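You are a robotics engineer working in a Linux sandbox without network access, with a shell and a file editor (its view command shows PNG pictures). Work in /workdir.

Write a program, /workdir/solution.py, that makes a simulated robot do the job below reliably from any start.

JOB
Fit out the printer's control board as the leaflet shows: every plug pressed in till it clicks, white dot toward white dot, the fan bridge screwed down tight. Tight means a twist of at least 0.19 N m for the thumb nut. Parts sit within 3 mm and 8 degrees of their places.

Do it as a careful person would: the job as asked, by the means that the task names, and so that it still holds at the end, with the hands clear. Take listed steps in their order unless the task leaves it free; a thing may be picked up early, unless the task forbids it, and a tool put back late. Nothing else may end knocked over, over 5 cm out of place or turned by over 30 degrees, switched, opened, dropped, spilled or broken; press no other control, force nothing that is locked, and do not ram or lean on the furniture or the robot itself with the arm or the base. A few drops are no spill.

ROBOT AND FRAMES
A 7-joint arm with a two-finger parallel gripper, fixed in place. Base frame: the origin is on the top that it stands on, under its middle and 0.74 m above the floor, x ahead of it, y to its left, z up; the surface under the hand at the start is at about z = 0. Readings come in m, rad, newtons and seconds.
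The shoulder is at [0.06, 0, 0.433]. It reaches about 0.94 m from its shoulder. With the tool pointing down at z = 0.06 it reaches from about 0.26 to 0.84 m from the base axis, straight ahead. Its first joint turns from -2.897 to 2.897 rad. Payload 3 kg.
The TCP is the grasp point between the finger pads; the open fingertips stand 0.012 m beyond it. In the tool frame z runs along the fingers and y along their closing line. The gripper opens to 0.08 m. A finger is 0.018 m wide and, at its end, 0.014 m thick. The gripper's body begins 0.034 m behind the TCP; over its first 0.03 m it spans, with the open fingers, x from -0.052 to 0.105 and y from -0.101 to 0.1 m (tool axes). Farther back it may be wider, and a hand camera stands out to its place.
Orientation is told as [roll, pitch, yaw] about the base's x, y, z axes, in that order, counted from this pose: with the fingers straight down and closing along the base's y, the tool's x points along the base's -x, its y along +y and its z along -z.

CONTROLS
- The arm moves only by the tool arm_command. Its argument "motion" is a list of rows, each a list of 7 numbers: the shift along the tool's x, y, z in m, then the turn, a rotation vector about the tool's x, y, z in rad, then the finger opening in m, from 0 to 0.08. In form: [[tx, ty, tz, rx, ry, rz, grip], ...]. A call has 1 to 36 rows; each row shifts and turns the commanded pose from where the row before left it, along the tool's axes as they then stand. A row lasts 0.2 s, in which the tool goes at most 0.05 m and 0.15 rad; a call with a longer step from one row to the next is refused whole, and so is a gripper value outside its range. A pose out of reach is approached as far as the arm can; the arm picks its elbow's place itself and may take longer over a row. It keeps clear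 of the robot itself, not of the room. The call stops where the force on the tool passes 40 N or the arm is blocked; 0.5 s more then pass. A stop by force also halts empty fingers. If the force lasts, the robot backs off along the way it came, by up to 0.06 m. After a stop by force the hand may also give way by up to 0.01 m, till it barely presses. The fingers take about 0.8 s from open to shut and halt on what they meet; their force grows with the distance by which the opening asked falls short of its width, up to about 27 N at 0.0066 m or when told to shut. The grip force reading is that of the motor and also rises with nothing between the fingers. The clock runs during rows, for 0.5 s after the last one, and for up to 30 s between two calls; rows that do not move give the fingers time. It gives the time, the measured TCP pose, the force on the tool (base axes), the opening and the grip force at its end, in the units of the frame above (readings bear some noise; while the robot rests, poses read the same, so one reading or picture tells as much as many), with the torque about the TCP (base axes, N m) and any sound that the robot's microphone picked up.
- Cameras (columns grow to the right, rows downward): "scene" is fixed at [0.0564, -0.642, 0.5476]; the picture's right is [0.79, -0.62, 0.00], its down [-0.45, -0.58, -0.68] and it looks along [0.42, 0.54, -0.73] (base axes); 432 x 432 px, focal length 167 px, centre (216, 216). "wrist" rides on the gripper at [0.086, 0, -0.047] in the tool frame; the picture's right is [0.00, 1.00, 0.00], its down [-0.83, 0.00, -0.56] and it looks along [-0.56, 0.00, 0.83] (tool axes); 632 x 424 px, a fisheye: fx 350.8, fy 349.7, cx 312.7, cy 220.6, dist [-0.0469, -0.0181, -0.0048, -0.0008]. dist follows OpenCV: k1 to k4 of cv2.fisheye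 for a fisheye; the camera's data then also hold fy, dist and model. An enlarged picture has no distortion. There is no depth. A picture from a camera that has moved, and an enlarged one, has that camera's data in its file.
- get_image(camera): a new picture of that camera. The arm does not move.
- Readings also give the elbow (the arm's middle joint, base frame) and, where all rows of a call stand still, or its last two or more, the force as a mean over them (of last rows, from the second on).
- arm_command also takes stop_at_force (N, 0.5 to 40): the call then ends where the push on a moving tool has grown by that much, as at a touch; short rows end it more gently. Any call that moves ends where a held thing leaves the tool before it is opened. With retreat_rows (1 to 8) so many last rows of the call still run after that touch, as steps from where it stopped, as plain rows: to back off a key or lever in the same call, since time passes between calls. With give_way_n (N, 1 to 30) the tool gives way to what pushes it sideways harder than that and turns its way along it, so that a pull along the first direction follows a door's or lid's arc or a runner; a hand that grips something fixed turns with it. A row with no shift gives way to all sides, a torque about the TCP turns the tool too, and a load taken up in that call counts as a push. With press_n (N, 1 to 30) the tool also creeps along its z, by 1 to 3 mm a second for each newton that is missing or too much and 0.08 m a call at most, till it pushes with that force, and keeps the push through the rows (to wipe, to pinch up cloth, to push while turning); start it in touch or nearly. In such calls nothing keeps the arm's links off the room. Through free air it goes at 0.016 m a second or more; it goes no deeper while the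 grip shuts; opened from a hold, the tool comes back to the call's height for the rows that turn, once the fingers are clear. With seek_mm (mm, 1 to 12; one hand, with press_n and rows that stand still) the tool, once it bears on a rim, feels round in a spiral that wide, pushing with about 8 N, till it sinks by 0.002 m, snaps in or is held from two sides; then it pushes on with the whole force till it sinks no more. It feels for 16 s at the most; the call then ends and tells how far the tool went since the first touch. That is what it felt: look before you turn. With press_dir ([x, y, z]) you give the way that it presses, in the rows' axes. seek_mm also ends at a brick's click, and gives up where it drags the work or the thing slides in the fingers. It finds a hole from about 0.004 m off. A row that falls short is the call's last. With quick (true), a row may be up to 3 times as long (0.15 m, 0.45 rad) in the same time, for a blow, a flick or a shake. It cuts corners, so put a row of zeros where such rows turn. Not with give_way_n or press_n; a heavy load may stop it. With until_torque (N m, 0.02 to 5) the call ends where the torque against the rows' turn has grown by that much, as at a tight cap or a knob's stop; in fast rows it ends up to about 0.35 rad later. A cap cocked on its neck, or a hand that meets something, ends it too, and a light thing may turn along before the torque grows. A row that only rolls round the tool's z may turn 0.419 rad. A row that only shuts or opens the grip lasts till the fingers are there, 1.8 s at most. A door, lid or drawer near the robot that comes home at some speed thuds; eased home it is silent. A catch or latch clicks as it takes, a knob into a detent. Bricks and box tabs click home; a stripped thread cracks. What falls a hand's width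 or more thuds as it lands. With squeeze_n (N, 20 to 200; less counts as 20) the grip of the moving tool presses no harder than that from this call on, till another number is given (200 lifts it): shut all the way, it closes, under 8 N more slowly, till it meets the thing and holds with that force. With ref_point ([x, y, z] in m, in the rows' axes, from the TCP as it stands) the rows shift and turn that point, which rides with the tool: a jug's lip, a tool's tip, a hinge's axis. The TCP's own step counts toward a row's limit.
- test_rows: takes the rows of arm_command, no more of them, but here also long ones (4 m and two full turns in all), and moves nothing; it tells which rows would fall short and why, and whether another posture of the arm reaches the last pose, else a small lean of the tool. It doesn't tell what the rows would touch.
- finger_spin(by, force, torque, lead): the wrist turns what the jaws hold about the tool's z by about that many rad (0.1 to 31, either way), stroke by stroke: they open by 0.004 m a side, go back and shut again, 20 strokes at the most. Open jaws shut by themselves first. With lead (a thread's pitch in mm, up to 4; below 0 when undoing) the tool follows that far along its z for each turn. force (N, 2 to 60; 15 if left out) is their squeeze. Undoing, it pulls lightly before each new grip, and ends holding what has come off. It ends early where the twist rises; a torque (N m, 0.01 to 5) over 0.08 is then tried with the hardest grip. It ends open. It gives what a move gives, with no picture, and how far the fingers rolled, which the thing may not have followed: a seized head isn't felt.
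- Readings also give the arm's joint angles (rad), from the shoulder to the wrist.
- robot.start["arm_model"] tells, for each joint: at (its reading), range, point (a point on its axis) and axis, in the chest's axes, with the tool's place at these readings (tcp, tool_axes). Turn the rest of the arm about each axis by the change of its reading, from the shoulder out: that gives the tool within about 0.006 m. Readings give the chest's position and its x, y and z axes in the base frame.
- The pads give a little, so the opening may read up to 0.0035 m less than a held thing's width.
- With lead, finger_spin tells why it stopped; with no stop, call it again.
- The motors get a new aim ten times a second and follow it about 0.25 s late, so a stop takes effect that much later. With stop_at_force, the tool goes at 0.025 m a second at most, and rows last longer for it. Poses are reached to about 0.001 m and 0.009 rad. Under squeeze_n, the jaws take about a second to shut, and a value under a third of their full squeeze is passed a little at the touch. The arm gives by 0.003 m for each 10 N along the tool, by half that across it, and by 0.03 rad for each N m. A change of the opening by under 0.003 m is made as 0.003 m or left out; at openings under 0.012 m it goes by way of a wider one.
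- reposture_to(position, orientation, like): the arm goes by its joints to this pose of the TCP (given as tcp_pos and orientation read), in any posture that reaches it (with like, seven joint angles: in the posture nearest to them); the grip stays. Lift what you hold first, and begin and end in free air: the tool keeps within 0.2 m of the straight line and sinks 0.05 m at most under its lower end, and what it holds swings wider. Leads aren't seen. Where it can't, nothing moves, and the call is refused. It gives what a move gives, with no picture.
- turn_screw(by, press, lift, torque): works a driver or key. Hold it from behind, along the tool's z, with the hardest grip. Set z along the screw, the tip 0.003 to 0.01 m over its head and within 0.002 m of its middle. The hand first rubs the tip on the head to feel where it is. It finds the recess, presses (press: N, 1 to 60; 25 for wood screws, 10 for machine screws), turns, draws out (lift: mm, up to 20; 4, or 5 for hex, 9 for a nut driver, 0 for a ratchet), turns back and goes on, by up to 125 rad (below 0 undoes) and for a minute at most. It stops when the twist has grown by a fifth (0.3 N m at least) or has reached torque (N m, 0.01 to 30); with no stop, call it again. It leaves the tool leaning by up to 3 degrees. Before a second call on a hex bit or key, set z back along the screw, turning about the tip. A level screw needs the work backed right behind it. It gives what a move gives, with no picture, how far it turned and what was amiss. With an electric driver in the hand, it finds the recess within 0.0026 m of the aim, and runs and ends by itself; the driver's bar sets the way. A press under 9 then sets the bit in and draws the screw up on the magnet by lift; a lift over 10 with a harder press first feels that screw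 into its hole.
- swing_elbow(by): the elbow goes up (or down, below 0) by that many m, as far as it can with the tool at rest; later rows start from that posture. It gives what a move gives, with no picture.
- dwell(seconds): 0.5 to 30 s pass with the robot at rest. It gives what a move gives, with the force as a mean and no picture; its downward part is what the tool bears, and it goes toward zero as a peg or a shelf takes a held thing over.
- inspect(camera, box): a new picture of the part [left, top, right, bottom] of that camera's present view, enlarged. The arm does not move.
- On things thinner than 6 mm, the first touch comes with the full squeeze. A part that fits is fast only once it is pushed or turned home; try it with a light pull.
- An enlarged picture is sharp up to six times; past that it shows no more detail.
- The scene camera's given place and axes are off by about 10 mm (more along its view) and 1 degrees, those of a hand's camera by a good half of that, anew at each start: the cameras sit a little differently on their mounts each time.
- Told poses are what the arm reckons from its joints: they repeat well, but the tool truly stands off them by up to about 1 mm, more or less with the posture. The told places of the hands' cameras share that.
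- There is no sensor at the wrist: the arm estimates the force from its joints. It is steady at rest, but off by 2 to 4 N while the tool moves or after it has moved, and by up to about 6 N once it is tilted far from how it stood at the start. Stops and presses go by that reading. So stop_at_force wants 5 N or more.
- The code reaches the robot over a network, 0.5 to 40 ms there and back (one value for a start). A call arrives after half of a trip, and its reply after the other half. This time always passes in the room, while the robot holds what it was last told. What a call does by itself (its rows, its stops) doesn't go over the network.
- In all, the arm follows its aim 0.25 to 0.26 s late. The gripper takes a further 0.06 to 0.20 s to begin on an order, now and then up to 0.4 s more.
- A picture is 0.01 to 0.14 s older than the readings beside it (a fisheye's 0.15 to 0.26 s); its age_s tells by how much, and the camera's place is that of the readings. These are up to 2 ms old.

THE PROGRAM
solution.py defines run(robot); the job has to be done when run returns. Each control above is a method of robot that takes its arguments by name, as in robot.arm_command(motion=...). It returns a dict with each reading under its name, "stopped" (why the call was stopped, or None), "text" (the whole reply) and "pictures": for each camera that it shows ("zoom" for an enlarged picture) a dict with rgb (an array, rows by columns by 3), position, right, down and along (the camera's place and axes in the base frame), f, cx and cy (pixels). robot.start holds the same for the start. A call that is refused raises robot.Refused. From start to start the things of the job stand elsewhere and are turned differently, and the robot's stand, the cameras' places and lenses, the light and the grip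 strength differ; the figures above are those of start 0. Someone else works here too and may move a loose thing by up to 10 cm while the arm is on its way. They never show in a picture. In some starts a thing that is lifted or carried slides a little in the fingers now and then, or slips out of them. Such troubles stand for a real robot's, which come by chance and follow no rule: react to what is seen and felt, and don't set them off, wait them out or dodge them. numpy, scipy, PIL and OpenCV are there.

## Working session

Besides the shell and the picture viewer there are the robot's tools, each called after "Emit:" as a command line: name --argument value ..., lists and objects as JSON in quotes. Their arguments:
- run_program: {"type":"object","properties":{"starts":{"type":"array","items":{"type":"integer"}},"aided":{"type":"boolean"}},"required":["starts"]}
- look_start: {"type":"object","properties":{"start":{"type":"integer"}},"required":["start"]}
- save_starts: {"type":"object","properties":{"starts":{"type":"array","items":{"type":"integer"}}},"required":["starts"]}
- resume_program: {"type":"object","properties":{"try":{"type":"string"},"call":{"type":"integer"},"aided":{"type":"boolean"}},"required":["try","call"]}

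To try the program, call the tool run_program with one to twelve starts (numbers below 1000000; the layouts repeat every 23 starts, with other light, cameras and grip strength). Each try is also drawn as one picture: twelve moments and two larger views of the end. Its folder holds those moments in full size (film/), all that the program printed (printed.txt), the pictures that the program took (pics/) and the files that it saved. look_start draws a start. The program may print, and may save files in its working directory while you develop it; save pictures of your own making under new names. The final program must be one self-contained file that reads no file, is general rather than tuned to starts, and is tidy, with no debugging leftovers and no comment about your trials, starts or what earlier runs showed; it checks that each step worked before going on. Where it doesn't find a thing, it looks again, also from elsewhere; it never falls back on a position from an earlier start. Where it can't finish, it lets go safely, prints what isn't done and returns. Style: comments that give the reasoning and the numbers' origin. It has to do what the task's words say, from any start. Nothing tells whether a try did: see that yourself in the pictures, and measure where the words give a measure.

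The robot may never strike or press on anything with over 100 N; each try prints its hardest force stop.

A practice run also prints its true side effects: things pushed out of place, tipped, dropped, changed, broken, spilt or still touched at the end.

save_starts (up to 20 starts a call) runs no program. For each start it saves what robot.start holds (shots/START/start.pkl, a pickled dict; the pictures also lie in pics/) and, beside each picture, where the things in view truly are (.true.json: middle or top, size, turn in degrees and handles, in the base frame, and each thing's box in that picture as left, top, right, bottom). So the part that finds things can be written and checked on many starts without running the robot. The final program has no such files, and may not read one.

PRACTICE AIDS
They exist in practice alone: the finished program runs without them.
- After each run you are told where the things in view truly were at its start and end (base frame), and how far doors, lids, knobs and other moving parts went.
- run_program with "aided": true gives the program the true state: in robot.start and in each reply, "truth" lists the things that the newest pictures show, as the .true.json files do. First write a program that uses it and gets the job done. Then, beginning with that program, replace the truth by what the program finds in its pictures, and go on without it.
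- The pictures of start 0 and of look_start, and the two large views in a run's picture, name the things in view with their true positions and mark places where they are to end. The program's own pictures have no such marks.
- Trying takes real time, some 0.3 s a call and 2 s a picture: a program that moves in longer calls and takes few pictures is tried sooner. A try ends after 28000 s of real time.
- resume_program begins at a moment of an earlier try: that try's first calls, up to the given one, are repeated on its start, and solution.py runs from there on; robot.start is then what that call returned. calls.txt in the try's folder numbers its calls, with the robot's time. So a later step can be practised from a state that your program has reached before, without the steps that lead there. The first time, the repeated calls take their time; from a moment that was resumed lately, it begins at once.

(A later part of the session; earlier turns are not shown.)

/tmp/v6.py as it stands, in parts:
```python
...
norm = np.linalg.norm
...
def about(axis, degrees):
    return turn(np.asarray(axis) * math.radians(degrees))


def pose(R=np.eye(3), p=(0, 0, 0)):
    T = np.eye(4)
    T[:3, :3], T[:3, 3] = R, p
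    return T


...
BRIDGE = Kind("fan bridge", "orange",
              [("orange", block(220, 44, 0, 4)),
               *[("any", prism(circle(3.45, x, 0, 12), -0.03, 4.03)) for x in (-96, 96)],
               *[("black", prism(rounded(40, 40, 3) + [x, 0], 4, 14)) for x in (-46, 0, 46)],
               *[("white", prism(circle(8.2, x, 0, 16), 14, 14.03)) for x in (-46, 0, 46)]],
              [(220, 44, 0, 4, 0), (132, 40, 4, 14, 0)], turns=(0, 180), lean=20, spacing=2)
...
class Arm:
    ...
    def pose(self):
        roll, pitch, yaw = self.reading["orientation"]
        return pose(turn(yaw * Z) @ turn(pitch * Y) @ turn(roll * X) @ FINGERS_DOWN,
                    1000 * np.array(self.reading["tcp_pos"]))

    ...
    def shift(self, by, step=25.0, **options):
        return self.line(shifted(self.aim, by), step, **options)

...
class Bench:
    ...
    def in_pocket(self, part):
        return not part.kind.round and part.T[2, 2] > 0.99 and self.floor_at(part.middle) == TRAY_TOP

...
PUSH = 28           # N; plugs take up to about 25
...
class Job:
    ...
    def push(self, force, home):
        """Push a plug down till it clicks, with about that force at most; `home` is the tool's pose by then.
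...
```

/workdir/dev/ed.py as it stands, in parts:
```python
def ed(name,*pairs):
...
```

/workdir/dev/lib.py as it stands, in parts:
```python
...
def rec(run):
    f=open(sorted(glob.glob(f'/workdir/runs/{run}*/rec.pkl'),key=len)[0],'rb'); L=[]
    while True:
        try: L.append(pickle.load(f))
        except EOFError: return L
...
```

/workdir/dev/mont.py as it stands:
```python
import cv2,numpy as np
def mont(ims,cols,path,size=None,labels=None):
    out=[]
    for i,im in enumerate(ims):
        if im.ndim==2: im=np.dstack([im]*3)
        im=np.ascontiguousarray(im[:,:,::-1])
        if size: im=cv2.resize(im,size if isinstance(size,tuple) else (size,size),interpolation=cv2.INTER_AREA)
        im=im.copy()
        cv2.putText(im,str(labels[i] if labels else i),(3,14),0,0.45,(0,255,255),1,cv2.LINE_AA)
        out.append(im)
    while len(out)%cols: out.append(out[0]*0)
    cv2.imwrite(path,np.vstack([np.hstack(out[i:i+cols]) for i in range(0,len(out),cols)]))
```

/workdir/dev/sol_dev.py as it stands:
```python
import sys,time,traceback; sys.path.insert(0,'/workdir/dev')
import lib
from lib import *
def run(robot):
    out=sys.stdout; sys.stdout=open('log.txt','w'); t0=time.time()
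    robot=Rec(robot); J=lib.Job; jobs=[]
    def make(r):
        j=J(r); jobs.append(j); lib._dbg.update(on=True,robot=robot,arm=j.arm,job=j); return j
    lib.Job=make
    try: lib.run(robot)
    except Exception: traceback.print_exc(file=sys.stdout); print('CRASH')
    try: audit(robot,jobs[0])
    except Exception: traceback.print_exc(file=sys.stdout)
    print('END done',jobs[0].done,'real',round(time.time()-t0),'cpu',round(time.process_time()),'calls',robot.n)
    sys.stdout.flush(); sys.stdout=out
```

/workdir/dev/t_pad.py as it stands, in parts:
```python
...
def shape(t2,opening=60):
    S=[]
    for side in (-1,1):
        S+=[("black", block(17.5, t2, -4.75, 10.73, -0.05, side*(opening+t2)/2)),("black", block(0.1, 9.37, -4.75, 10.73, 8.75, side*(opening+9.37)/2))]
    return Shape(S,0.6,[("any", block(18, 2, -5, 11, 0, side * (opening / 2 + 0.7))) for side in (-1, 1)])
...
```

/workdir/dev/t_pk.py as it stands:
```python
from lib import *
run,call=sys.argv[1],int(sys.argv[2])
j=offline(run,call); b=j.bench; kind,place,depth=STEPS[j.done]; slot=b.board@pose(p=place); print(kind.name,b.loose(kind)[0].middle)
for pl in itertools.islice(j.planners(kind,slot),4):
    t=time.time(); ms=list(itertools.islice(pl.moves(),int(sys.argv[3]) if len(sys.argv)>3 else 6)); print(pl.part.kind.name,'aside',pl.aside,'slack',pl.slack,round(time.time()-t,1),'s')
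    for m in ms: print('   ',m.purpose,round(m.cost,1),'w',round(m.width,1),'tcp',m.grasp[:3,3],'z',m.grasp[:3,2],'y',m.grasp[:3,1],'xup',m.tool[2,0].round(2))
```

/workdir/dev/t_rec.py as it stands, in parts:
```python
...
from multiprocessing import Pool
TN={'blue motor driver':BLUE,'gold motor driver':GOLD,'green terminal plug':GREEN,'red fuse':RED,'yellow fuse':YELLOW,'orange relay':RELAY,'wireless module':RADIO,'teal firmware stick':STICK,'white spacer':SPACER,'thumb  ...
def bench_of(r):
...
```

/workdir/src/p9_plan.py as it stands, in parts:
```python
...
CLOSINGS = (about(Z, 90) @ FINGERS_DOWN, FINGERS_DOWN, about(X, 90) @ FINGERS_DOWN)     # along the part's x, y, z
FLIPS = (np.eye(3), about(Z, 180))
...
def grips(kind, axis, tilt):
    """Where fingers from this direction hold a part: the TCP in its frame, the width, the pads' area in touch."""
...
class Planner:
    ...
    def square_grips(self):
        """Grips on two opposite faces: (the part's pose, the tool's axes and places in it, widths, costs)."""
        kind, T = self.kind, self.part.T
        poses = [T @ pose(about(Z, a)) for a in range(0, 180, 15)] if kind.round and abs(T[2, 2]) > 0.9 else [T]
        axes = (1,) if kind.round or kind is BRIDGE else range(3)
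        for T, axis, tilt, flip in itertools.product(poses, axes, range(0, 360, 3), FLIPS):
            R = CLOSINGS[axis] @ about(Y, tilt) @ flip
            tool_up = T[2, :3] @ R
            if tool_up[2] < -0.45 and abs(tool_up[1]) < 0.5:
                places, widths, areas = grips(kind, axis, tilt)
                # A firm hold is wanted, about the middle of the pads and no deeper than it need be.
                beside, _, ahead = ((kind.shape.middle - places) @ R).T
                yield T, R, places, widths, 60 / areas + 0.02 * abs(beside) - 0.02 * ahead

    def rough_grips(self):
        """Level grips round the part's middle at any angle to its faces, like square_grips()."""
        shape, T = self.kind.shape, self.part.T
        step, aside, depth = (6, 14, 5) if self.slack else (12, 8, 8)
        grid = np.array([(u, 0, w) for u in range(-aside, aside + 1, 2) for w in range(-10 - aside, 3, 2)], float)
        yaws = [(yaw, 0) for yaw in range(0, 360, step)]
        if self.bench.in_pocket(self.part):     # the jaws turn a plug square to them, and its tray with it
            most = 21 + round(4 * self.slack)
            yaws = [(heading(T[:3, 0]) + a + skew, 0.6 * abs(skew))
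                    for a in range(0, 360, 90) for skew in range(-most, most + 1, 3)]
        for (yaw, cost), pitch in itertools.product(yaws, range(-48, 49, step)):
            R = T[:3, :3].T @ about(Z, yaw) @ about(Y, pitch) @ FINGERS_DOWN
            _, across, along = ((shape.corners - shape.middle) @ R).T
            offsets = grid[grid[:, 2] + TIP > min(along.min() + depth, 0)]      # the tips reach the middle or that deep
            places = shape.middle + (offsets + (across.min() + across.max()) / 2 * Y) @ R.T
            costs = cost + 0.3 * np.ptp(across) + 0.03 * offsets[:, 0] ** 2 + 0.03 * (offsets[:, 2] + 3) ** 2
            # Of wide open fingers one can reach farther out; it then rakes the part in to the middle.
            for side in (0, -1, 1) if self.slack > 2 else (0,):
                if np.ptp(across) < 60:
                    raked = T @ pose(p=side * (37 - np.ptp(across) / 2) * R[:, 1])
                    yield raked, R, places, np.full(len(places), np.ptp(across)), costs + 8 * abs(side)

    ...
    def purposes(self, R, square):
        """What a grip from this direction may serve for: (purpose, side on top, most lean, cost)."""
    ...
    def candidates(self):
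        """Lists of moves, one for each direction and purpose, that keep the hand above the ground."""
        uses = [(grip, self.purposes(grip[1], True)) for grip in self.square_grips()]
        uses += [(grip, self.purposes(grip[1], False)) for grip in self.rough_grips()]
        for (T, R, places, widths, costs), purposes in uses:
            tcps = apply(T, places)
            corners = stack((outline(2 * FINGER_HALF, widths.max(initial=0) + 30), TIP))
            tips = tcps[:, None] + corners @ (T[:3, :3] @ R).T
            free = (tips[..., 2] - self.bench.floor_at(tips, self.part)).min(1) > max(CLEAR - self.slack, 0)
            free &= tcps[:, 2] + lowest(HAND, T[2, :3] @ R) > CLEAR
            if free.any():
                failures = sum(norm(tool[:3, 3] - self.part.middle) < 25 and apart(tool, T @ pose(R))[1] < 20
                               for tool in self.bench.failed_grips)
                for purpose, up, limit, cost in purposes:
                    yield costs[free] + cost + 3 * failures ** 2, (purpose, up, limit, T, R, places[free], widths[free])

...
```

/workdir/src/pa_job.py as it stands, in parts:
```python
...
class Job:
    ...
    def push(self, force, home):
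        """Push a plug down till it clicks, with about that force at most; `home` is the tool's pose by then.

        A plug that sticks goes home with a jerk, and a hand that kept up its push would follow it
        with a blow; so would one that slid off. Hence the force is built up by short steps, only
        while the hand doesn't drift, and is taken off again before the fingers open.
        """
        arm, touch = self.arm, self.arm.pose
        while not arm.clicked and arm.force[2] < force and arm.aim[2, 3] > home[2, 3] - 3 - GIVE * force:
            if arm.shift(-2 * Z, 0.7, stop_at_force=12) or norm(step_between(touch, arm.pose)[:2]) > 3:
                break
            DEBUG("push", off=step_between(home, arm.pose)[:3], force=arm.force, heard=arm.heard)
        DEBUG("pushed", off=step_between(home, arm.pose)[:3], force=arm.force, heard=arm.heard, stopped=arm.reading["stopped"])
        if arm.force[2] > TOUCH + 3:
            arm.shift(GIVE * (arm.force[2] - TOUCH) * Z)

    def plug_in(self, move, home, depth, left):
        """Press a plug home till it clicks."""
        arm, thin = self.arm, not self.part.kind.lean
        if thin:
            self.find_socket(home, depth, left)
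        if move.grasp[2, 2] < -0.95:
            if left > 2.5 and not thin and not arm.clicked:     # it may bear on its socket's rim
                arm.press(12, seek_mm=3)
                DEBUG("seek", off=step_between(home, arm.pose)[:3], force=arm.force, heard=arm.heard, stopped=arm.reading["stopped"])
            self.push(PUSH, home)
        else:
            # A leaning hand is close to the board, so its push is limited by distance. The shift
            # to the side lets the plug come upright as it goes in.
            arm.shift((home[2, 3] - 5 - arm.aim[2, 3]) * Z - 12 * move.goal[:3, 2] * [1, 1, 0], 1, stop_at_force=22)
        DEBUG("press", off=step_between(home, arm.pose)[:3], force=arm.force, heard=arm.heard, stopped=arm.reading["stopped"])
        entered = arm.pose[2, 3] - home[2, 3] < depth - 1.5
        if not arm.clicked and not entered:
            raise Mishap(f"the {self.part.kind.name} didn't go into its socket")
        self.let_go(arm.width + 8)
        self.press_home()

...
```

```bash
cd /workdir && awk '/^\[(40[0-9]|41[0-9]|42[0-9]|43[0-5]) /' runs/061_start139/log.txt | sed 's/  */ /g' | cut -c1-230; echo; awk '/^\[(5[5-9]|6[0-9]) /' runs/061_start162/log.txt | sed 's/  */ /g' | cut -c1-260; cat dev/lib.py | head -120
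```

```text
[400 c617] refit wireless module [831.5 300.9 25.8] up [ 0. -0.01 1. ] ratings=[1.2 1.22] dot=1 change=[ 0.47 0.05 -0.14 -0.4 -0.38 0.14] settle=0.08
[401 c617] plan wireless module purpose=shift cost=31.31 lean=0 width=12.52 opening=28.52 tcp=[-2.45 -7.55 24.07] up=[-0.59 -0. -0.81] d=[0.57 0.24]
[402 c620] grip off=[-0.19 -0.98 0.27] width=5.8 want=12.52 force=[0.5 2.7 2.4] ff=37.0
[403 c628] set lean=0 left=5.3 off=[-0.15 0.2 -0.34] force=[-2.1 2.5 2. ]
[404 c630] plan wireless module purpose=fit cost=2.37 lean=0 width=24.0 opening=40.0 tcp=[ 0. 0. 34.85] up=[-0. 0. -1.] d=[ 9.54 79.41]
[405 c634] refit wireless module [638.5 160.8 19. ] up [-0.01 -0.01 1. ] ratings=[1.11 1.13] dot=1 change=[ -1.16 1.11 -0.97 -0.62 -0.36 -17.94] settle=0.92
[406 c634] plan wireless module purpose=fit cost=2.13 lean=0 width=24.0 opening=40.0 tcp=[ 0. 0. 34.85] up=[-0. 0. -1.] d=[ 1.96 17.98]
[407 c637] grip off=[ 0.29 -0.06 -0.6 ] width=24.0 want=24.0 force=[0.1 2.8 2.2] ff=36.8
[408 c641] held wireless module [568.9 259. 88.3] up [-0.03 0.01 1. ] ratings=[1.55] change=[-0.05 -0.22 0.09 -0.27 1.62 0.44]
[409 c641] depth along=0.56 across=0.41
[410 c644] held wireless module [568.7 259.2 45.5] up [-0. 0. 1.] ratings=[1.38] change=[-0.49 -0.15 0.21 0.1 0.19 0.29]
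[411 c644] depth along=0.74 across=0.6
[412 c644] place wireless module [568.2 259.2 45.8] up [-0. 0. 1.] score=0.55 board=[-0.07 0.24 -0.44 -0.01 0.1 0.06]
[413 c644] lineup room=25.0 off=[-0.37 0.58 -0.1 -0.07 -0.16 0.16] lag=[-0.24 0.17 0.55 -0.16 -0.08 -0.19]
[414 c646] held wireless module [568.6 259.4 38.9] up [-0.01 0. 1. ] ratings=[1.32] change=[0.03 0.04 0.6 0.02 0.16 0.07]
[415 c646] depth along=0.57 across=0.42
[416 c646] place wireless module [568.2 259.4 39.1] up [-0.01 0. 1. ] score=0.56 board=[ 0.14 0.35 0.17 0.01 -0.04 0.02]
[417 c646] lineup room=25.0 off=[-0.32 0.49 1.35 -0.03 -0.46 0.31] lag=[-0.79 0.56 0.2 -0.15 -0.2 0.18]
[418 c648] enter left=6.45 off=[ 0.62 -0.37 6.45] force=[0.4 1.3 1.7] heard=
[419 c652] tap left=7.25 off=[2.42 1.33 7.25] force=[-0.2 2.9 2.6] heard=
[420 c656] tap left=7.75 off=[-1.58 -0.27 7.75] force=[0.3 3.5 1.3] heard=
[421 c660] tap left=7.55 off=[0.82 1.93 7.55] force=[-0.2 2.9 1.3] heard=
[422 c664] tap left=7.65 off=[-1.68 -1.97 7.65] force=[0.3 3.1 0.3] heard=
[423 c668] tap left=7.45 off=[ 2.82 -1.17 7.45] force=[-0.4 3.2 1.4] heard=
[424 c672] tap left=7.05 off=[-2.58 0.73 7.05] force=[0.5 2.5 2.9] heard=
[425 c672] MISHAP text=the wireless module didn't find its socket at=[564.5 261.3 53. ] t=978.5
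[426 c676] held wireless module [496.3 159.2 86.8] up [-0.11 -0.01 0.99] ratings=[ 1.26 0.98 0.69 0.6 1.07 0.99 0.49 0.03 0.69 0.78 0.09 -0. 0.45 0.34] change=[ 5.71 -0.46 0.43 0.67 6.16 -2.22]
[427 c676] depth along=-2.36 across=2.72
[428 c678] set lean=0 left=0.68 off=[0.66 0.36 0.68] force=[0.2 3.3 2.2]
[429 c685] board score=0.5 step=[-0.65 1.43 -2.17]
[430 c685] scan blobs=['teal [799. 245.] 31', 'white [435. 242.] 112', 'white [460. 242.] 150', 'white [564. 242.] 116', 'white [594. 240.] 146', 'white [593. 259.] 169', 'white [405. 296.] 166', 'white [479. 296.] 220', 'white [6
[431 c686] pocket wireless module [830.3 301. 25.6] up [0. 0. 1.] ratings=[0.42]
[432 c687] examine firmware stick [804.1 238.8 9.4] up [ 1. -0.01 -0.06] ratings=[1.61]
[433 c689] inplace wireless module [564.2 260.1 33.6] up [0.32 0.11 0.94] ratings=[0.69] off=[2.88 2.74 3.56]
[434 c691] scan blobs=['green [568. 236.] 35', 'white [405. 241.] 157', 'white [406. 298.] 161', 'white [437. 365.] 125', 'white [531. 365.] 110', 'white [565. 244.] 112', 'white [652. 279.] 487']
[435 c692] examine green plug ratings=[-1.]

[55 c82] lineup room=12.97 off=[ 0.11 0.7 -0.85 -0.36 -1.29 0.16] lag=[ 0.22 0.13 -0.03 -0.27 -0.15 0.18]
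[56 c84] held blue driver [438.4 335.1 30.4] up [ 0.01 -0. 1. ] ratings=[0.77 0.68 0.73 0.58 0.57 0.45 0.39 0.38 0.45 0.31 0.31 0.29 0.04 0.15] change=[-2.65 0.03 0.45 -0.02 -0.35 -0.06]
[57 c84] lineup room=12.97 off=[-0.39 -0.3 -0.45 -0.03 0.14 -0.26] lag=[-0.28 -0.24 -0.45 -0.16 0.06 -0.16]
[58 c86] enter left=7.55 off=[0.03 0.52 7.55] force=[-0.8 1.3 1.4] heard=
[59 c87] seek off=[-2.47 1.62 6.55] force=[-1. 0.3 2.3] heard= stopped=stopped in row 10: the force on the tool passed its limit at 40 N (the readings are from after the stop); the commanded pose is now the measured one
[60 c88] push off=[-2.57 1.62 6.45] force=[-2.3 -0.9 6.8] heard=
[61 c89] push off=[-2.67 1.62 6.45] force=[-3.8 -2.2 11.9] heard=
[62 c90] push off=[-2.67 1.62 6.35] force=[-5.2 -3.7 17. ] heard=
[63 c91] push off=[-2.77 1.62 6.35] force=[-6.6 -4.9 22.1] heard=
[64 c92] push off=[-2.77 1.42 6.15] force=[-7.9 -6.5 27.1] heard=
[65 c93] push off=[-2.77 1.42 6.05] force=[-9.3 -7.6 33. ] heard=
[66 c93] pushed off=[-2.77 1.42 6.05] force=[-9.3 -7.6 33. ] heard= stopped=None
[67 c94] press off=[-2.77 1.42 6.05] force=[-3.2 -2. 11.2] heard= stopped=None
[68 c94] MISHAP text=the blue driver didn't go into its socket at=[430.5 335.1 40.4] t=115.7
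[69 c99] held blue driver [504.5 158.4 80.2] up [ 0.09 -0. 1. ] ratings=[1.5] change=[-3.92 0.1 0.19 0.13 -4.89 -0.08]
import os
os.environ["OPENBLAS_NUM_THREADS"]="1"
import sys,glob,pickle,os,time,json
sys.path.insert(0,'/workdir/dev')
for _f in sorted(glob.glob('/workdir/src/p*.py')): exec(compile(open(_f).read(),_f,'exec'))
from mont import mont
np.set_printoptions(suppress=True,linewidth=200,precision=2)
def draw(view,shape,T,im=None,up=1,col=None):
    if im is None: im=cv2.resize(view.rgb,None,fx=up,fy=up,interpolation=cv2.INTER_CUBIC)
    idx=shown_edges(shape,T,view)
    if len(idx):
        p,a,o,s=match_edges(shape,T,view,idx,0.12)
        for u,q in zip(view.project(p),s):
            cv2.circle(im,tuple(int(v) for v in ((u+.5)*up-.5)*16),14,col or ((255,255,0) if q>.4 else (255,0,0)),-1,cv2.LINE_AA,4)
    return im
def fit_dims(model,par,groups,free,sigmas,spacing=1.0,fixpose=False,verbose=True):
    """groups: list of [T,[views]]; fits poses and named dims"""
    from types import SimpleNamespace as NS
    par=dict(par); par0=dict(par)
    for sg in sigmas:
        sh=mk(model(NS(**par)),spacing); dP=[]
        for k in free:
            c=np.vstack([v for _,v in model(NS(**{**par,k:par[k]+.01}))]); d=(c-sh.corners)/.01
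            dP.append(d[sh.ends[:,0]]*(1-sh.share)+d[sh.ends[:,1]]*sh.share)
        dP=np.array(dP); n=len(free); N=n+6*len(groups); H=np.eye(N)*.05; H[:n,:n]+=np.eye(n)*1; g=np.zeros(N); S=[]; E=[]
        for gi,(T,vs) in enumerate(groups):
            for v in vs:
                idx=shown_edges(sh,T,v)
                if not len(idx): continue
                p,a,o,s=match_edges(sh,T,v,idx,sg); S.append(s.mean()); E.append(np.sqrt((s*o*o).sum()/s.sum()))
                J=np.c_[np.einsum('kij,ij->ik',dP[:,idx],a@T[:3,:3]),a,np.cross(p-T[:3,3],a)]
                ii=np.r_[0:n,n+6*gi:n+6*gi+6]; H[np.ix_(ii,ii)]+=J.T@(J*s[:,None]); g[ii]+=J.T@(s*o)
        d=np.linalg.solve(H,g)
        for i,k in enumerate(free): par[k]+=d[i]
        for gi,G in enumerate(groups): G[0]=nudged(G[0],d[n+6*gi:n+6*gi+6])
    if verbose:
        print('score',np.round(S,2),'rms',np.mean(E).round(3)); print(', '.join('%s=%.2f'%(k,par[k]) for k in par))
    return par,mk(model(NS(**par)),spacing)
M0=pose(turn(np.array([2.9,3.2,-6.0])/1000),[1.95,-2.8,4.7])   # mount of start 0
def tri(obs):
    A=np.zeros((3,3)); b=np.zeros(3)
    for v,u in obs:
        d=v.rays(u); P=np.eye(3)-np.outer(d,d); A+=P; b+=P@v.eye
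    return np.linalg.solve(A,b)
def load(run): return pickle.load(open(glob.glob(f'/workdir/runs/{run}*/log.pkl')[0],'rb'))
def pic(path,mount=np.eye(4)):
    c=json.load(open(path[:-4]+'.json')); c['rgb']=cv2.imread(path)[:,:,::-1]; return View(c,mount)

def mk(s,spacing=1.0): return Shape([x for x in s if x[0][0]!='_'],spacing,[(x[0][1:],x[1]) for x in s if x[0][0]=='_'])
class Rec:
    """robot proxy that logs every call (pictures as jpg-free arrays) to log.pkl"""
    def __init__(s,robot): s.r=robot; s.start=robot.start; s.Refused=robot.Refused; s.f=open('rec.pkl','wb'); s.n=0; s.put('start',{},robot.start); s.t=0
    def put(s,name,kw,r):
        s.truth=r.get("truth") or []
        r=dict(r); r['pictures']={k:{**p,'rgb':cv2.imencode('.jpg',np.ascontiguousarray(p['rgb'][:,:,::-1]),[cv2.IMWRITE_JPEG_QUALITY,96,cv2.IMWRITE_JPEG_SAMPLING_FACTOR,cv2.IMWRITE_JPEG_SAMPLING_FACTOR_444])[1]} for k,p in (r.get('pictures') or {}).items()}
        pickle.dump((name,kw,r),s.f); s.f.flush()
    def __getattr__(s,name):
        def f(**kw):
            t=time.time()
            try: r=getattr(s.r,name)(**kw)
            except s.Refused as e: print('REFUSED',name,kw,'from',_dbg['arm'].joints.tolist(),e,flush=True); raise
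            s.t+=time.time()-t; s.n+=1; s.put(name,kw,r); return r
        return f
def rec(run):
    f=open(sorted(glob.glob(f'/workdir/runs/{run}*/rec.pkl'),key=len)[0],'rb'); L=[]
    while True:
        try: L.append(pickle.load(f))
        except EOFError: return L
def P_(l,k=None):
    p=l[2]['pictures']; p=p[k] if k else list(p.values())[-1]
    return {**p,'rgb':cv2.imdecode(p['rgb'],1)[:,:,::-1]}
_dbg={'n':0,'on':False,'robot':None}
def DEBUG(tag,view=None,kind=None,T=None,**kw):
    n=_dbg['n']=_dbg['n']+1; c=_dbg['robot'].n if _dbg['robot'] else 0
    f=lambda v: np.round(v,2) if not isinstance(v,str) and not (isinstance(v,list) and v and isinstance(v[0],str)) and v is not None else v
    print(f'[{n} c{c}] {tag}',kind.name if kind else '',*(() if T is None else (apply(T,kind.shape.middle).round(1),'up',T[2,:3])),*[f'{k}={f(v)}' for k,v in kw.items() if k[0]!='_' and k not in('point','floor','kinds')],flush=True)
    if _dbg['on'] and tag in('DONE','MISHAP','START'):
        j=_dbg['job']; os.makedirs('state',exist_ok=True); b=j.bench
        pickle.dump(dict(board=b.board,leaflet=b.leaflet,holders=[h[2] for h in b.holders],bare=b.bare,parts=[(p.kind.name,p.T,p.rating,p.fitted,p.moves) for p in b.parts],mount=j.arm.mount,done=j.done,aim=j.arm.aim,grip=j.arm.grip,joints=j.arm.joints,failed=b.failed_grips),open(f'state/{c}.pkl','wb'))
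    if _dbg['on'] and view is not None:
        os.makedirs('dbg',exist_ok=True)
        d=dict(tag=tag,kind=kind and kind.name,T=T,kw=kw,jpg=cv2.imencode('.jpg',np.ascontiguousarray(view.rgb[:,:,::-1]),[1,96,cv2.IMWRITE_JPEG_SAMPLING_FACTOR,cv2.IMWRITE_JPEG_SAMPLING_FACTOR_444])[1],cam=view.T,f=view.f,centre=view.centre,dist=view.dist,gains=view.gains,call=c,reading={k:v for k,v in _dbg['arm'].reading.items() if k not in('pictures','arm_model')})
        pickle.dump(d,open(f'dbg/{n:03d}.pkl','wb'))
def dbg(path):
    d=pickle.load(open(path,'rb')); C=d['cam']
    v=View(dict(rgb=cv2.imdecode(d['jpg'],1)[:,:,::-1],right=C[:3,0],down=C[:3,1],along=C[:3,2],position=C[:3,3]/1000,f=d['f'][0],fy=d['f'][1],cx=d['centre'][0],cy=d['centre'][1],dist=d['dist']),np.eye(4),d['gains'])
    a=Arm.__new__(Arm); a.reading=d['reading']; v.screens=[(finger_shape(round(a.width)),a.pose),(STAND_SHAPE,np.eye(4))]
    d['tool']=a.pose; d['view']=v; d['kind']=KN.get(d['kind']); return d
KN={k.name:k for k in KINDS}
def audit(robot,j):
    """aided runs: where the parts truly are, in the true board's frame"""
    if 'truth' not in robot.start: return
    j.arm.set_grip(60); j.bench.look_at(j.bench.board[:3,3],300,straight_down(j.bench.board[:3,0])); seen={}
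    DEBUG('final',j.bench.picture(apply(j.bench.board,rim(236,156,0,2))))
    for x in (-70,70):
        u=j.arm.sight().project(ball(apply(j.bench.board,(x,0,20)),75)); w=np.r_[np.maximum(u.min(0),0),np.minimum(u.max(0),j.arm.wide.size)]
        t=robot.inspect(camera='wrist',box=w.round().astype(int).tolist())['truth']; t=t['things'] if isinstance(t,dict) else t
        for x in t: seen[x['name'],tuple(x['centre'])]=x
    B=[x for x in seen.values() if 'board' in x['name']]; Bi=inverse(j.bench.board)
    print('AUDIT',' | '.join('%s %s %.0f'%(x['name'][:5],(apply(Bi,np.array(x['centre'])*1000)).round().astype(int).tolist(),(x.get('yaw',0)-heading(j.bench.board[:3,0])+180)%360-180) for x in sorted(seen.values(),key=lambda x:x['name'])))
def restore(j,run,call):
    d=pickle.load(open(f'/workdir/runs/{run}/state/{call}.pkl','rb')); b=j.bench
    b.board,b.leaflet,b.bare,b.failed_grips=d['board'],d['leaflet'],d['bare'],d['failed']; b.holders=[(*H,T) for H,T in zip((DRIVER_HOLDER,PLUG_HOLDER),d['holders'])]; b.parts=[]
    for n,T,r,f,m in d['parts']: P=Part(KN[n],T,r); P.fitted=f; P.moves=m; b.parts.append(P)
    j.arm.mount,j.done,j.arm.aim,j.arm.grip=d['mount'],d['done'],d['aim'],d['grip']; return d
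def offline(run,call):
    """a Job in the state saved at that call, with no robot"""
    from types import SimpleNamespace as NS
    l=pickle.load(open(f'/workdir/runs/{run}/rec.pkl','rb')); st=dict(l[2]); st['pictures']={k:P_(l,k) for k in st['pictures']}
    j=Job(NS(start=st)); d=restore(j,run,call); j.arm.reading={**st,'joint angles':d['joints']}; return j
```

```bash
cd /workdir/dev && cat > t_move.py <<'EOF'
from lib import *
for run in sys.argv[1:]:
    L=rec(run); last={}
    print(run)
    for i,(n,kw,r) in enumerate(L):
        t=r.get('truth') or []
        t=t['things'] if isinstance(t,dict) else t
        for x in t:
            if x['name'] in('leaflet','plug holder','driver holder','teal firmware stick'):
                v=(tuple(x['centre']),x.get('yaw'))
                if x['name'] not in last or norm(np.subtract(last[x['name']][0],v[0]))>0.0015 or abs(last[x['name']][1]-v[1])>1.5:
                    last[x['name']]=v
                    if not (x['name'].startswith('teal') and v[0][0]<0.7): print('  ',i,x['name'],v)
EOF
python t_move.py 061_start116 061_start139 061_start162 059_start139 059_start162
```

```text
061_start116
   0 teal firmware stick ((0.808, 0.23, 0.027), 2.0)
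   20 driver holder ((0.24, 0.27, 0.006), 0.0)
   36 leaflet ((0.624, 0.509, 0.133), -19.0)
   37 plug holder ((0.762, 0.263, 0.006), 2.0)
   860 teal firmware stick ((0.766, 0.252, 0.013), -143.0)
   861 teal firmware stick ((0.766, 0.252, 0.012), 158.0)
   926 teal firmware stick ((0.766, 0.251, 0.012), 143.0)
   927 teal firmware stick ((0.767, 0.251, 0.073), 143.0)
   928 teal firmware stick ((0.753, 0.238, 0.091), 55.0)
061_start139
   0 teal firmware stick ((0.808, 0.229, 0.027), 2.0)
   22 driver holder ((0.24, 0.27, 0.006), 0.0)
   39 leaflet ((0.624, 0.509, 0.133), -19.0)
   40 plug holder ((0.762, 0.263, 0.006), 2.0)
   620 teal firmware stick ((0.802, 0.238, 0.012), 160.0)
   772 leaflet ((0.624, 0.513, 0.133), -18.0)
   978 teal firmware stick ((0.802, 0.239, 0.074), 159.0)
   979 teal firmware stick ((0.764, 0.181, 0.07), 158.0)
   980 teal firmware stick ((0.71, 0.121, 0.073), 116.0)
   983 teal firmware stick ((0.711, 0.12, 0.005), 118.0)
   984 teal firmware stick ((0.712, 0.12, 0.004), -60.0)
   992 teal firmware stick ((0.711, 0.12, 0.004), -151.0)
   993 teal firmware stick ((0.711, 0.12, 0.073), -156.0)
061_start162
   0 teal firmware stick ((0.808, 0.23, 0.027), 2.0)
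   21 driver holder ((0.24, 0.27, 0.006), 0.0)
   36 leaflet ((0.624, 0.509, 0.133), -19.0)
   37 plug holder ((0.762, 0.263, 0.006), 2.0)
   715 teal firmware stick ((0.788, 0.244, 0.012), 167.0)
   778 teal firmware stick ((0.788, 0.243, 0.012), 172.0)
   779 teal firmware stick ((0.788, 0.244, 0.074), 172.0)
   780 teal firmware stick ((0.776, 0.235, 0.096), 79.0)
059_start139
   0 teal firmware stick ((0.808, 0.229, 0.027), 2.0)
   22 driver holder ((0.24, 0.27, 0.006), 0.0)
   40 leaflet ((0.624, 0.509, 0.133), -19.0)
   41 plug holder ((0.762, 0.263, 0.006), 2.0)
   586 teal firmware stick ((0.785, 0.232, 0.015), 65.0)
   600 plug holder ((0.755, 0.311, 0.006), -33.0)
   640 teal firmware stick ((0.785, 0.232, 0.081), 66.0)
   641 teal firmware stick ((0.715, 0.206, 0.094), 86.0)
059_start162
   0 teal firmware stick ((0.808, 0.23, 0.027), 2.0)
   21 driver holder ((0.24, 0.27, 0.006), 0.0)
   33 leaflet ((0.624, 0.509, 0.133), -19.0)
   34 plug holder ((0.762, 0.263, 0.006), 2.0)
   790 teal firmware stick ((0.778, 0.249, 0.027), -20.0)
   861 teal firmware stick ((0.777, 0.248, 0.088), -21.0)
   862 teal firmware stick ((0.724, 0.247, 0.083), -15.0)
```

```bash
cd /workdir/dev && cp src_v5/p9_plan.py ../src/p9_plan.py && cat > /tmp/e2.py <<'EOF'
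import sys; sys.path.insert(0,'/workdir/dev')
from ed import ed
ed('p9',
('''        poses = [T @ pose(about(Z, a)) for a in range(0, 180, 15)] if kind.round''','''    def rough_grips'''),
'''        poses = [T @ pose(about(Z, a)) for a in range(0, 180, 15)] if kind.round and abs(T[2, 2]) > 0.9 else [T]
        ways = [(T, axis, 0) for T in poses for axis in ((1,) if kind.round or kind is BRIDGE else range(3))]
        if self.bench.in_pocket(self.part):     # its play there lets the jaws tip it by 17 degrees, which gains reach
            ways += [(T @ pose(about(hinge, a)), axis, 6 + 0.3 * abs(a))
                     for axis, hinge in enumerate((Y, X)) for a in (-14, -10, -6, 6, 10, 14)]
        for (T, axis, cost), tilt, flip in itertools.product(ways, range(0, 360, 3), FLIPS):
            R = CLOSINGS[axis] @ about(Y, tilt) @ flip
            tool_up = T[2, :3] @ R
            if tool_up[2] < -0.45 and abs(tool_up[1]) < 0.5:
                places, widths, areas = grips(kind, axis, tilt)
                # A firm hold is wanted, about the middle of the pads and no deeper than it need be.
                beside, _, ahead = ((kind.shape.middle - places) @ R).T
                yield T, R, places, widths, cost + 60 / areas + 0.02 * abs(beside) - 0.02 * ahead

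''',
'''        uses += [(grip, self.purposes(grip[1], False))''','''        if self.slack or not self.bench.in_pocket(self.part):       # a rough grip turns a plug, and its tray with it
            uses += [(grip, self.purposes(grip[1], False))''')
ed('pa',
'''            self.push(PUSH, home)
''','''            if arm.pose[2, 3] - home[2, 3] < depth:
                self.push(PUSH, home)
''',
'''arm.shift(-2 * Z, 0.7, stop_at_force=12)''','''arm.shift(-2 * Z, 0.7)''')
EOF
python /tmp/e2.py; sed -i 's/j.planners(kind,slot),4)/j.planners(kind,slot),2)/' t_pk.py; python t_pk.py 059_start139 580 6; python t_pk.py 059_start116 570 4;  python t_pk.py 059_start162 783 4; grep -n "uses" ../src/p9_plan.py
```

```text
wireless module [831.59 300.19  26.01]
wireless module aside False slack 0.0 8.4 s
    fit 13.7 w 24.0 tcp [-4.6   0.   36.12] z [ 0.36  0.   -0.93] y [ 0. -1.  0.] xup 0.35
    fit 13.8 w 24.0 tcp [-3.54  0.   35.69] z [ 0.31  0.   -0.95] y [ 0. -1.  0.] xup 0.3
    fit 13.9 w 24.0 tcp [-4.6   0.   36.12] z [ 0.36  0.   -0.93] y [0. 1. 0.] xup -0.35
    fit 14.0 w 24.0 tcp [-3.54  0.   35.69] z [ 0.31  0.   -0.95] y [0. 1. 0.] xup -0.3
    fit 14.1 w 24.0 tcp [ 1.66  0.   39.82] z [ 0.45  0.   -0.89] y [ 0. -1.  0.] xup 0.45
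    fit 14.3 w 24.0 tcp [ 2.12  0.   41.  ] z [ 0.41  0.   -0.91] y [ 0. -1.  0.] xup 0.4
wireless module aside False slack 1.5 11.9 s
    fit 13.7 w 24.0 tcp [-4.6   0.   36.12] z [ 0.36  0.   -0.93] y [ 0. -1.  0.] xup 0.35
    fit 13.8 w 24.0 tcp [-3.54  0.   35.69] z [ 0.31  0.   -0.95] y [ 0. -1.  0.] xup 0.3
    fit 13.9 w 24.0 tcp [-4.6   0.   36.12] z [ 0.36  0.   -0.93] y [0. 1. 0.] xup -0.35
    fit 14.0 w 24.0 tcp [-3.54  0.   35.69] z [ 0.31  0.   -0.95] y [0. 1. 0.] xup -0.3
    fit 14.1 w 24.0 tcp [ 1.66  0.   39.82] z [ 0.45  0.   -0.89] y [ 0. -1.  0.] xup 0.45
    fit 14.3 w 24.0 tcp [ 2.12  0.   41.  ] z [ 0.41  0.   -0.91] y [ 0. -1.  0.] xup 0.4
wireless module [831.87 299.09  26.03]
wireless module aside False slack 0.0 7.1 s
    fit 13.9 w 24.0 tcp [-5.58  0.   37.13] z [ 0.31  0.   -0.95] y [0. 1. 0.] xup -0.3
    fit 13.9 w 24.0 tcp [-6.72  0.   37.45] z [ 0.36  0.   -0.93] y [0. 1. 0.] xup -0.35
    fit 14.1 w 24.0 tcp [-6.81  0.   36.62] z [ 0.45  0.   -0.89] y [0. 1. 0.] xup -0.45
    fit 14.2 w 24.0 tcp [-5.58  0.   37.13] z [ 0.31  0.   -0.95] y [ 0. -1.  0.] xup 0.3
wireless module aside False slack 1.5 11.8 s
    fit 13.9 w 24.0 tcp [-5.58  0.   37.13] z [ 0.31  0.   -0.95] y [0. 1. 0.] xup -0.3
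    fit 13.9 w 24.0 tcp [-6.72  0.   37.45] z [ 0.36  0.   -0.93] y [0. 1. 0.] xup -0.35
    fit 14.1 w 24.0 tcp [-6.81  0.   36.62] z [ 0.45  0.   -0.89] y [0. 1. 0.] xup -0.45
    fit 14.2 w 24.0 tcp [-5.58  0.   37.13] z [ 0.31  0.   -0.95] y [ 0. -1.  0.] xup 0.3
wireless module [830.01 298.77  25.91]
wireless module aside False slack 0.0 11.0 s
    fit 14.0 w 6.6 tcp [-0.   -4.5  37.85] z [ 0.  0. -1.] y [-1.  0.  0.] xup 0.01
    fit 14.5 w 6.6 tcp [-0.   -4.21 36.97] z [ 0.    0.16 -0.99] y [-1.  0.  0.] xup -0.14
    fit 14.6 w 24.0 tcp [-3.56  0.   39.02] z [ 0.26  0.   -0.97] y [ 0. -1.  0.] xup 0.26
    fit 14.8 w 24.0 tcp [-3.56  0.   39.02] z [ 0.26  0.   -0.97] y [0. 1. 0.] xup -0.26
wireless module aside False slack 1.5 15.4 s
    fit 14.2 w 24.0 tcp [-4.27  0.   39.46] z [ 0.36  0.   -0.93] y [ 0. -1.  0.] xup 0.35
    fit 14.3 w 6.6 tcp [ 0.    1.5  37.85] z [ 0.  0. -1.] y [-1.  0.  0.] xup 0.01
    fit 14.4 w 24.0 tcp [-4.77  0.   39.5 ] z [ 0.31  0.   -0.95] y [ 0. -1.  0.] xup 0.31
    fit 14.5 w 24.0 tcp [-4.27  0.   39.46] z [ 0.36  0.   -0.93] y [0. 1. 0.] xup -0.35
137:        uses = [(grip, self.purposes(grip[1], True)) for grip in self.square_grips()]
139:            uses += [(grip, self.purposes(grip[1], False)) for grip in self.rough_grips()]
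140:        for (T, R, places, widths, costs), purposes in uses:
```

```bash
cd /workdir && python dev/build.py final /tmp/v6.py && python dev/lint.py /tmp/v6.py; python dev/build.py dev
```

```text
2547 lines
unused {'run'}
score undefined {'frame', 'views', 'tests'}
by_edges undefined {'floor', 'view', 'point', 'kind'}
look_at unused {'camera'}
```

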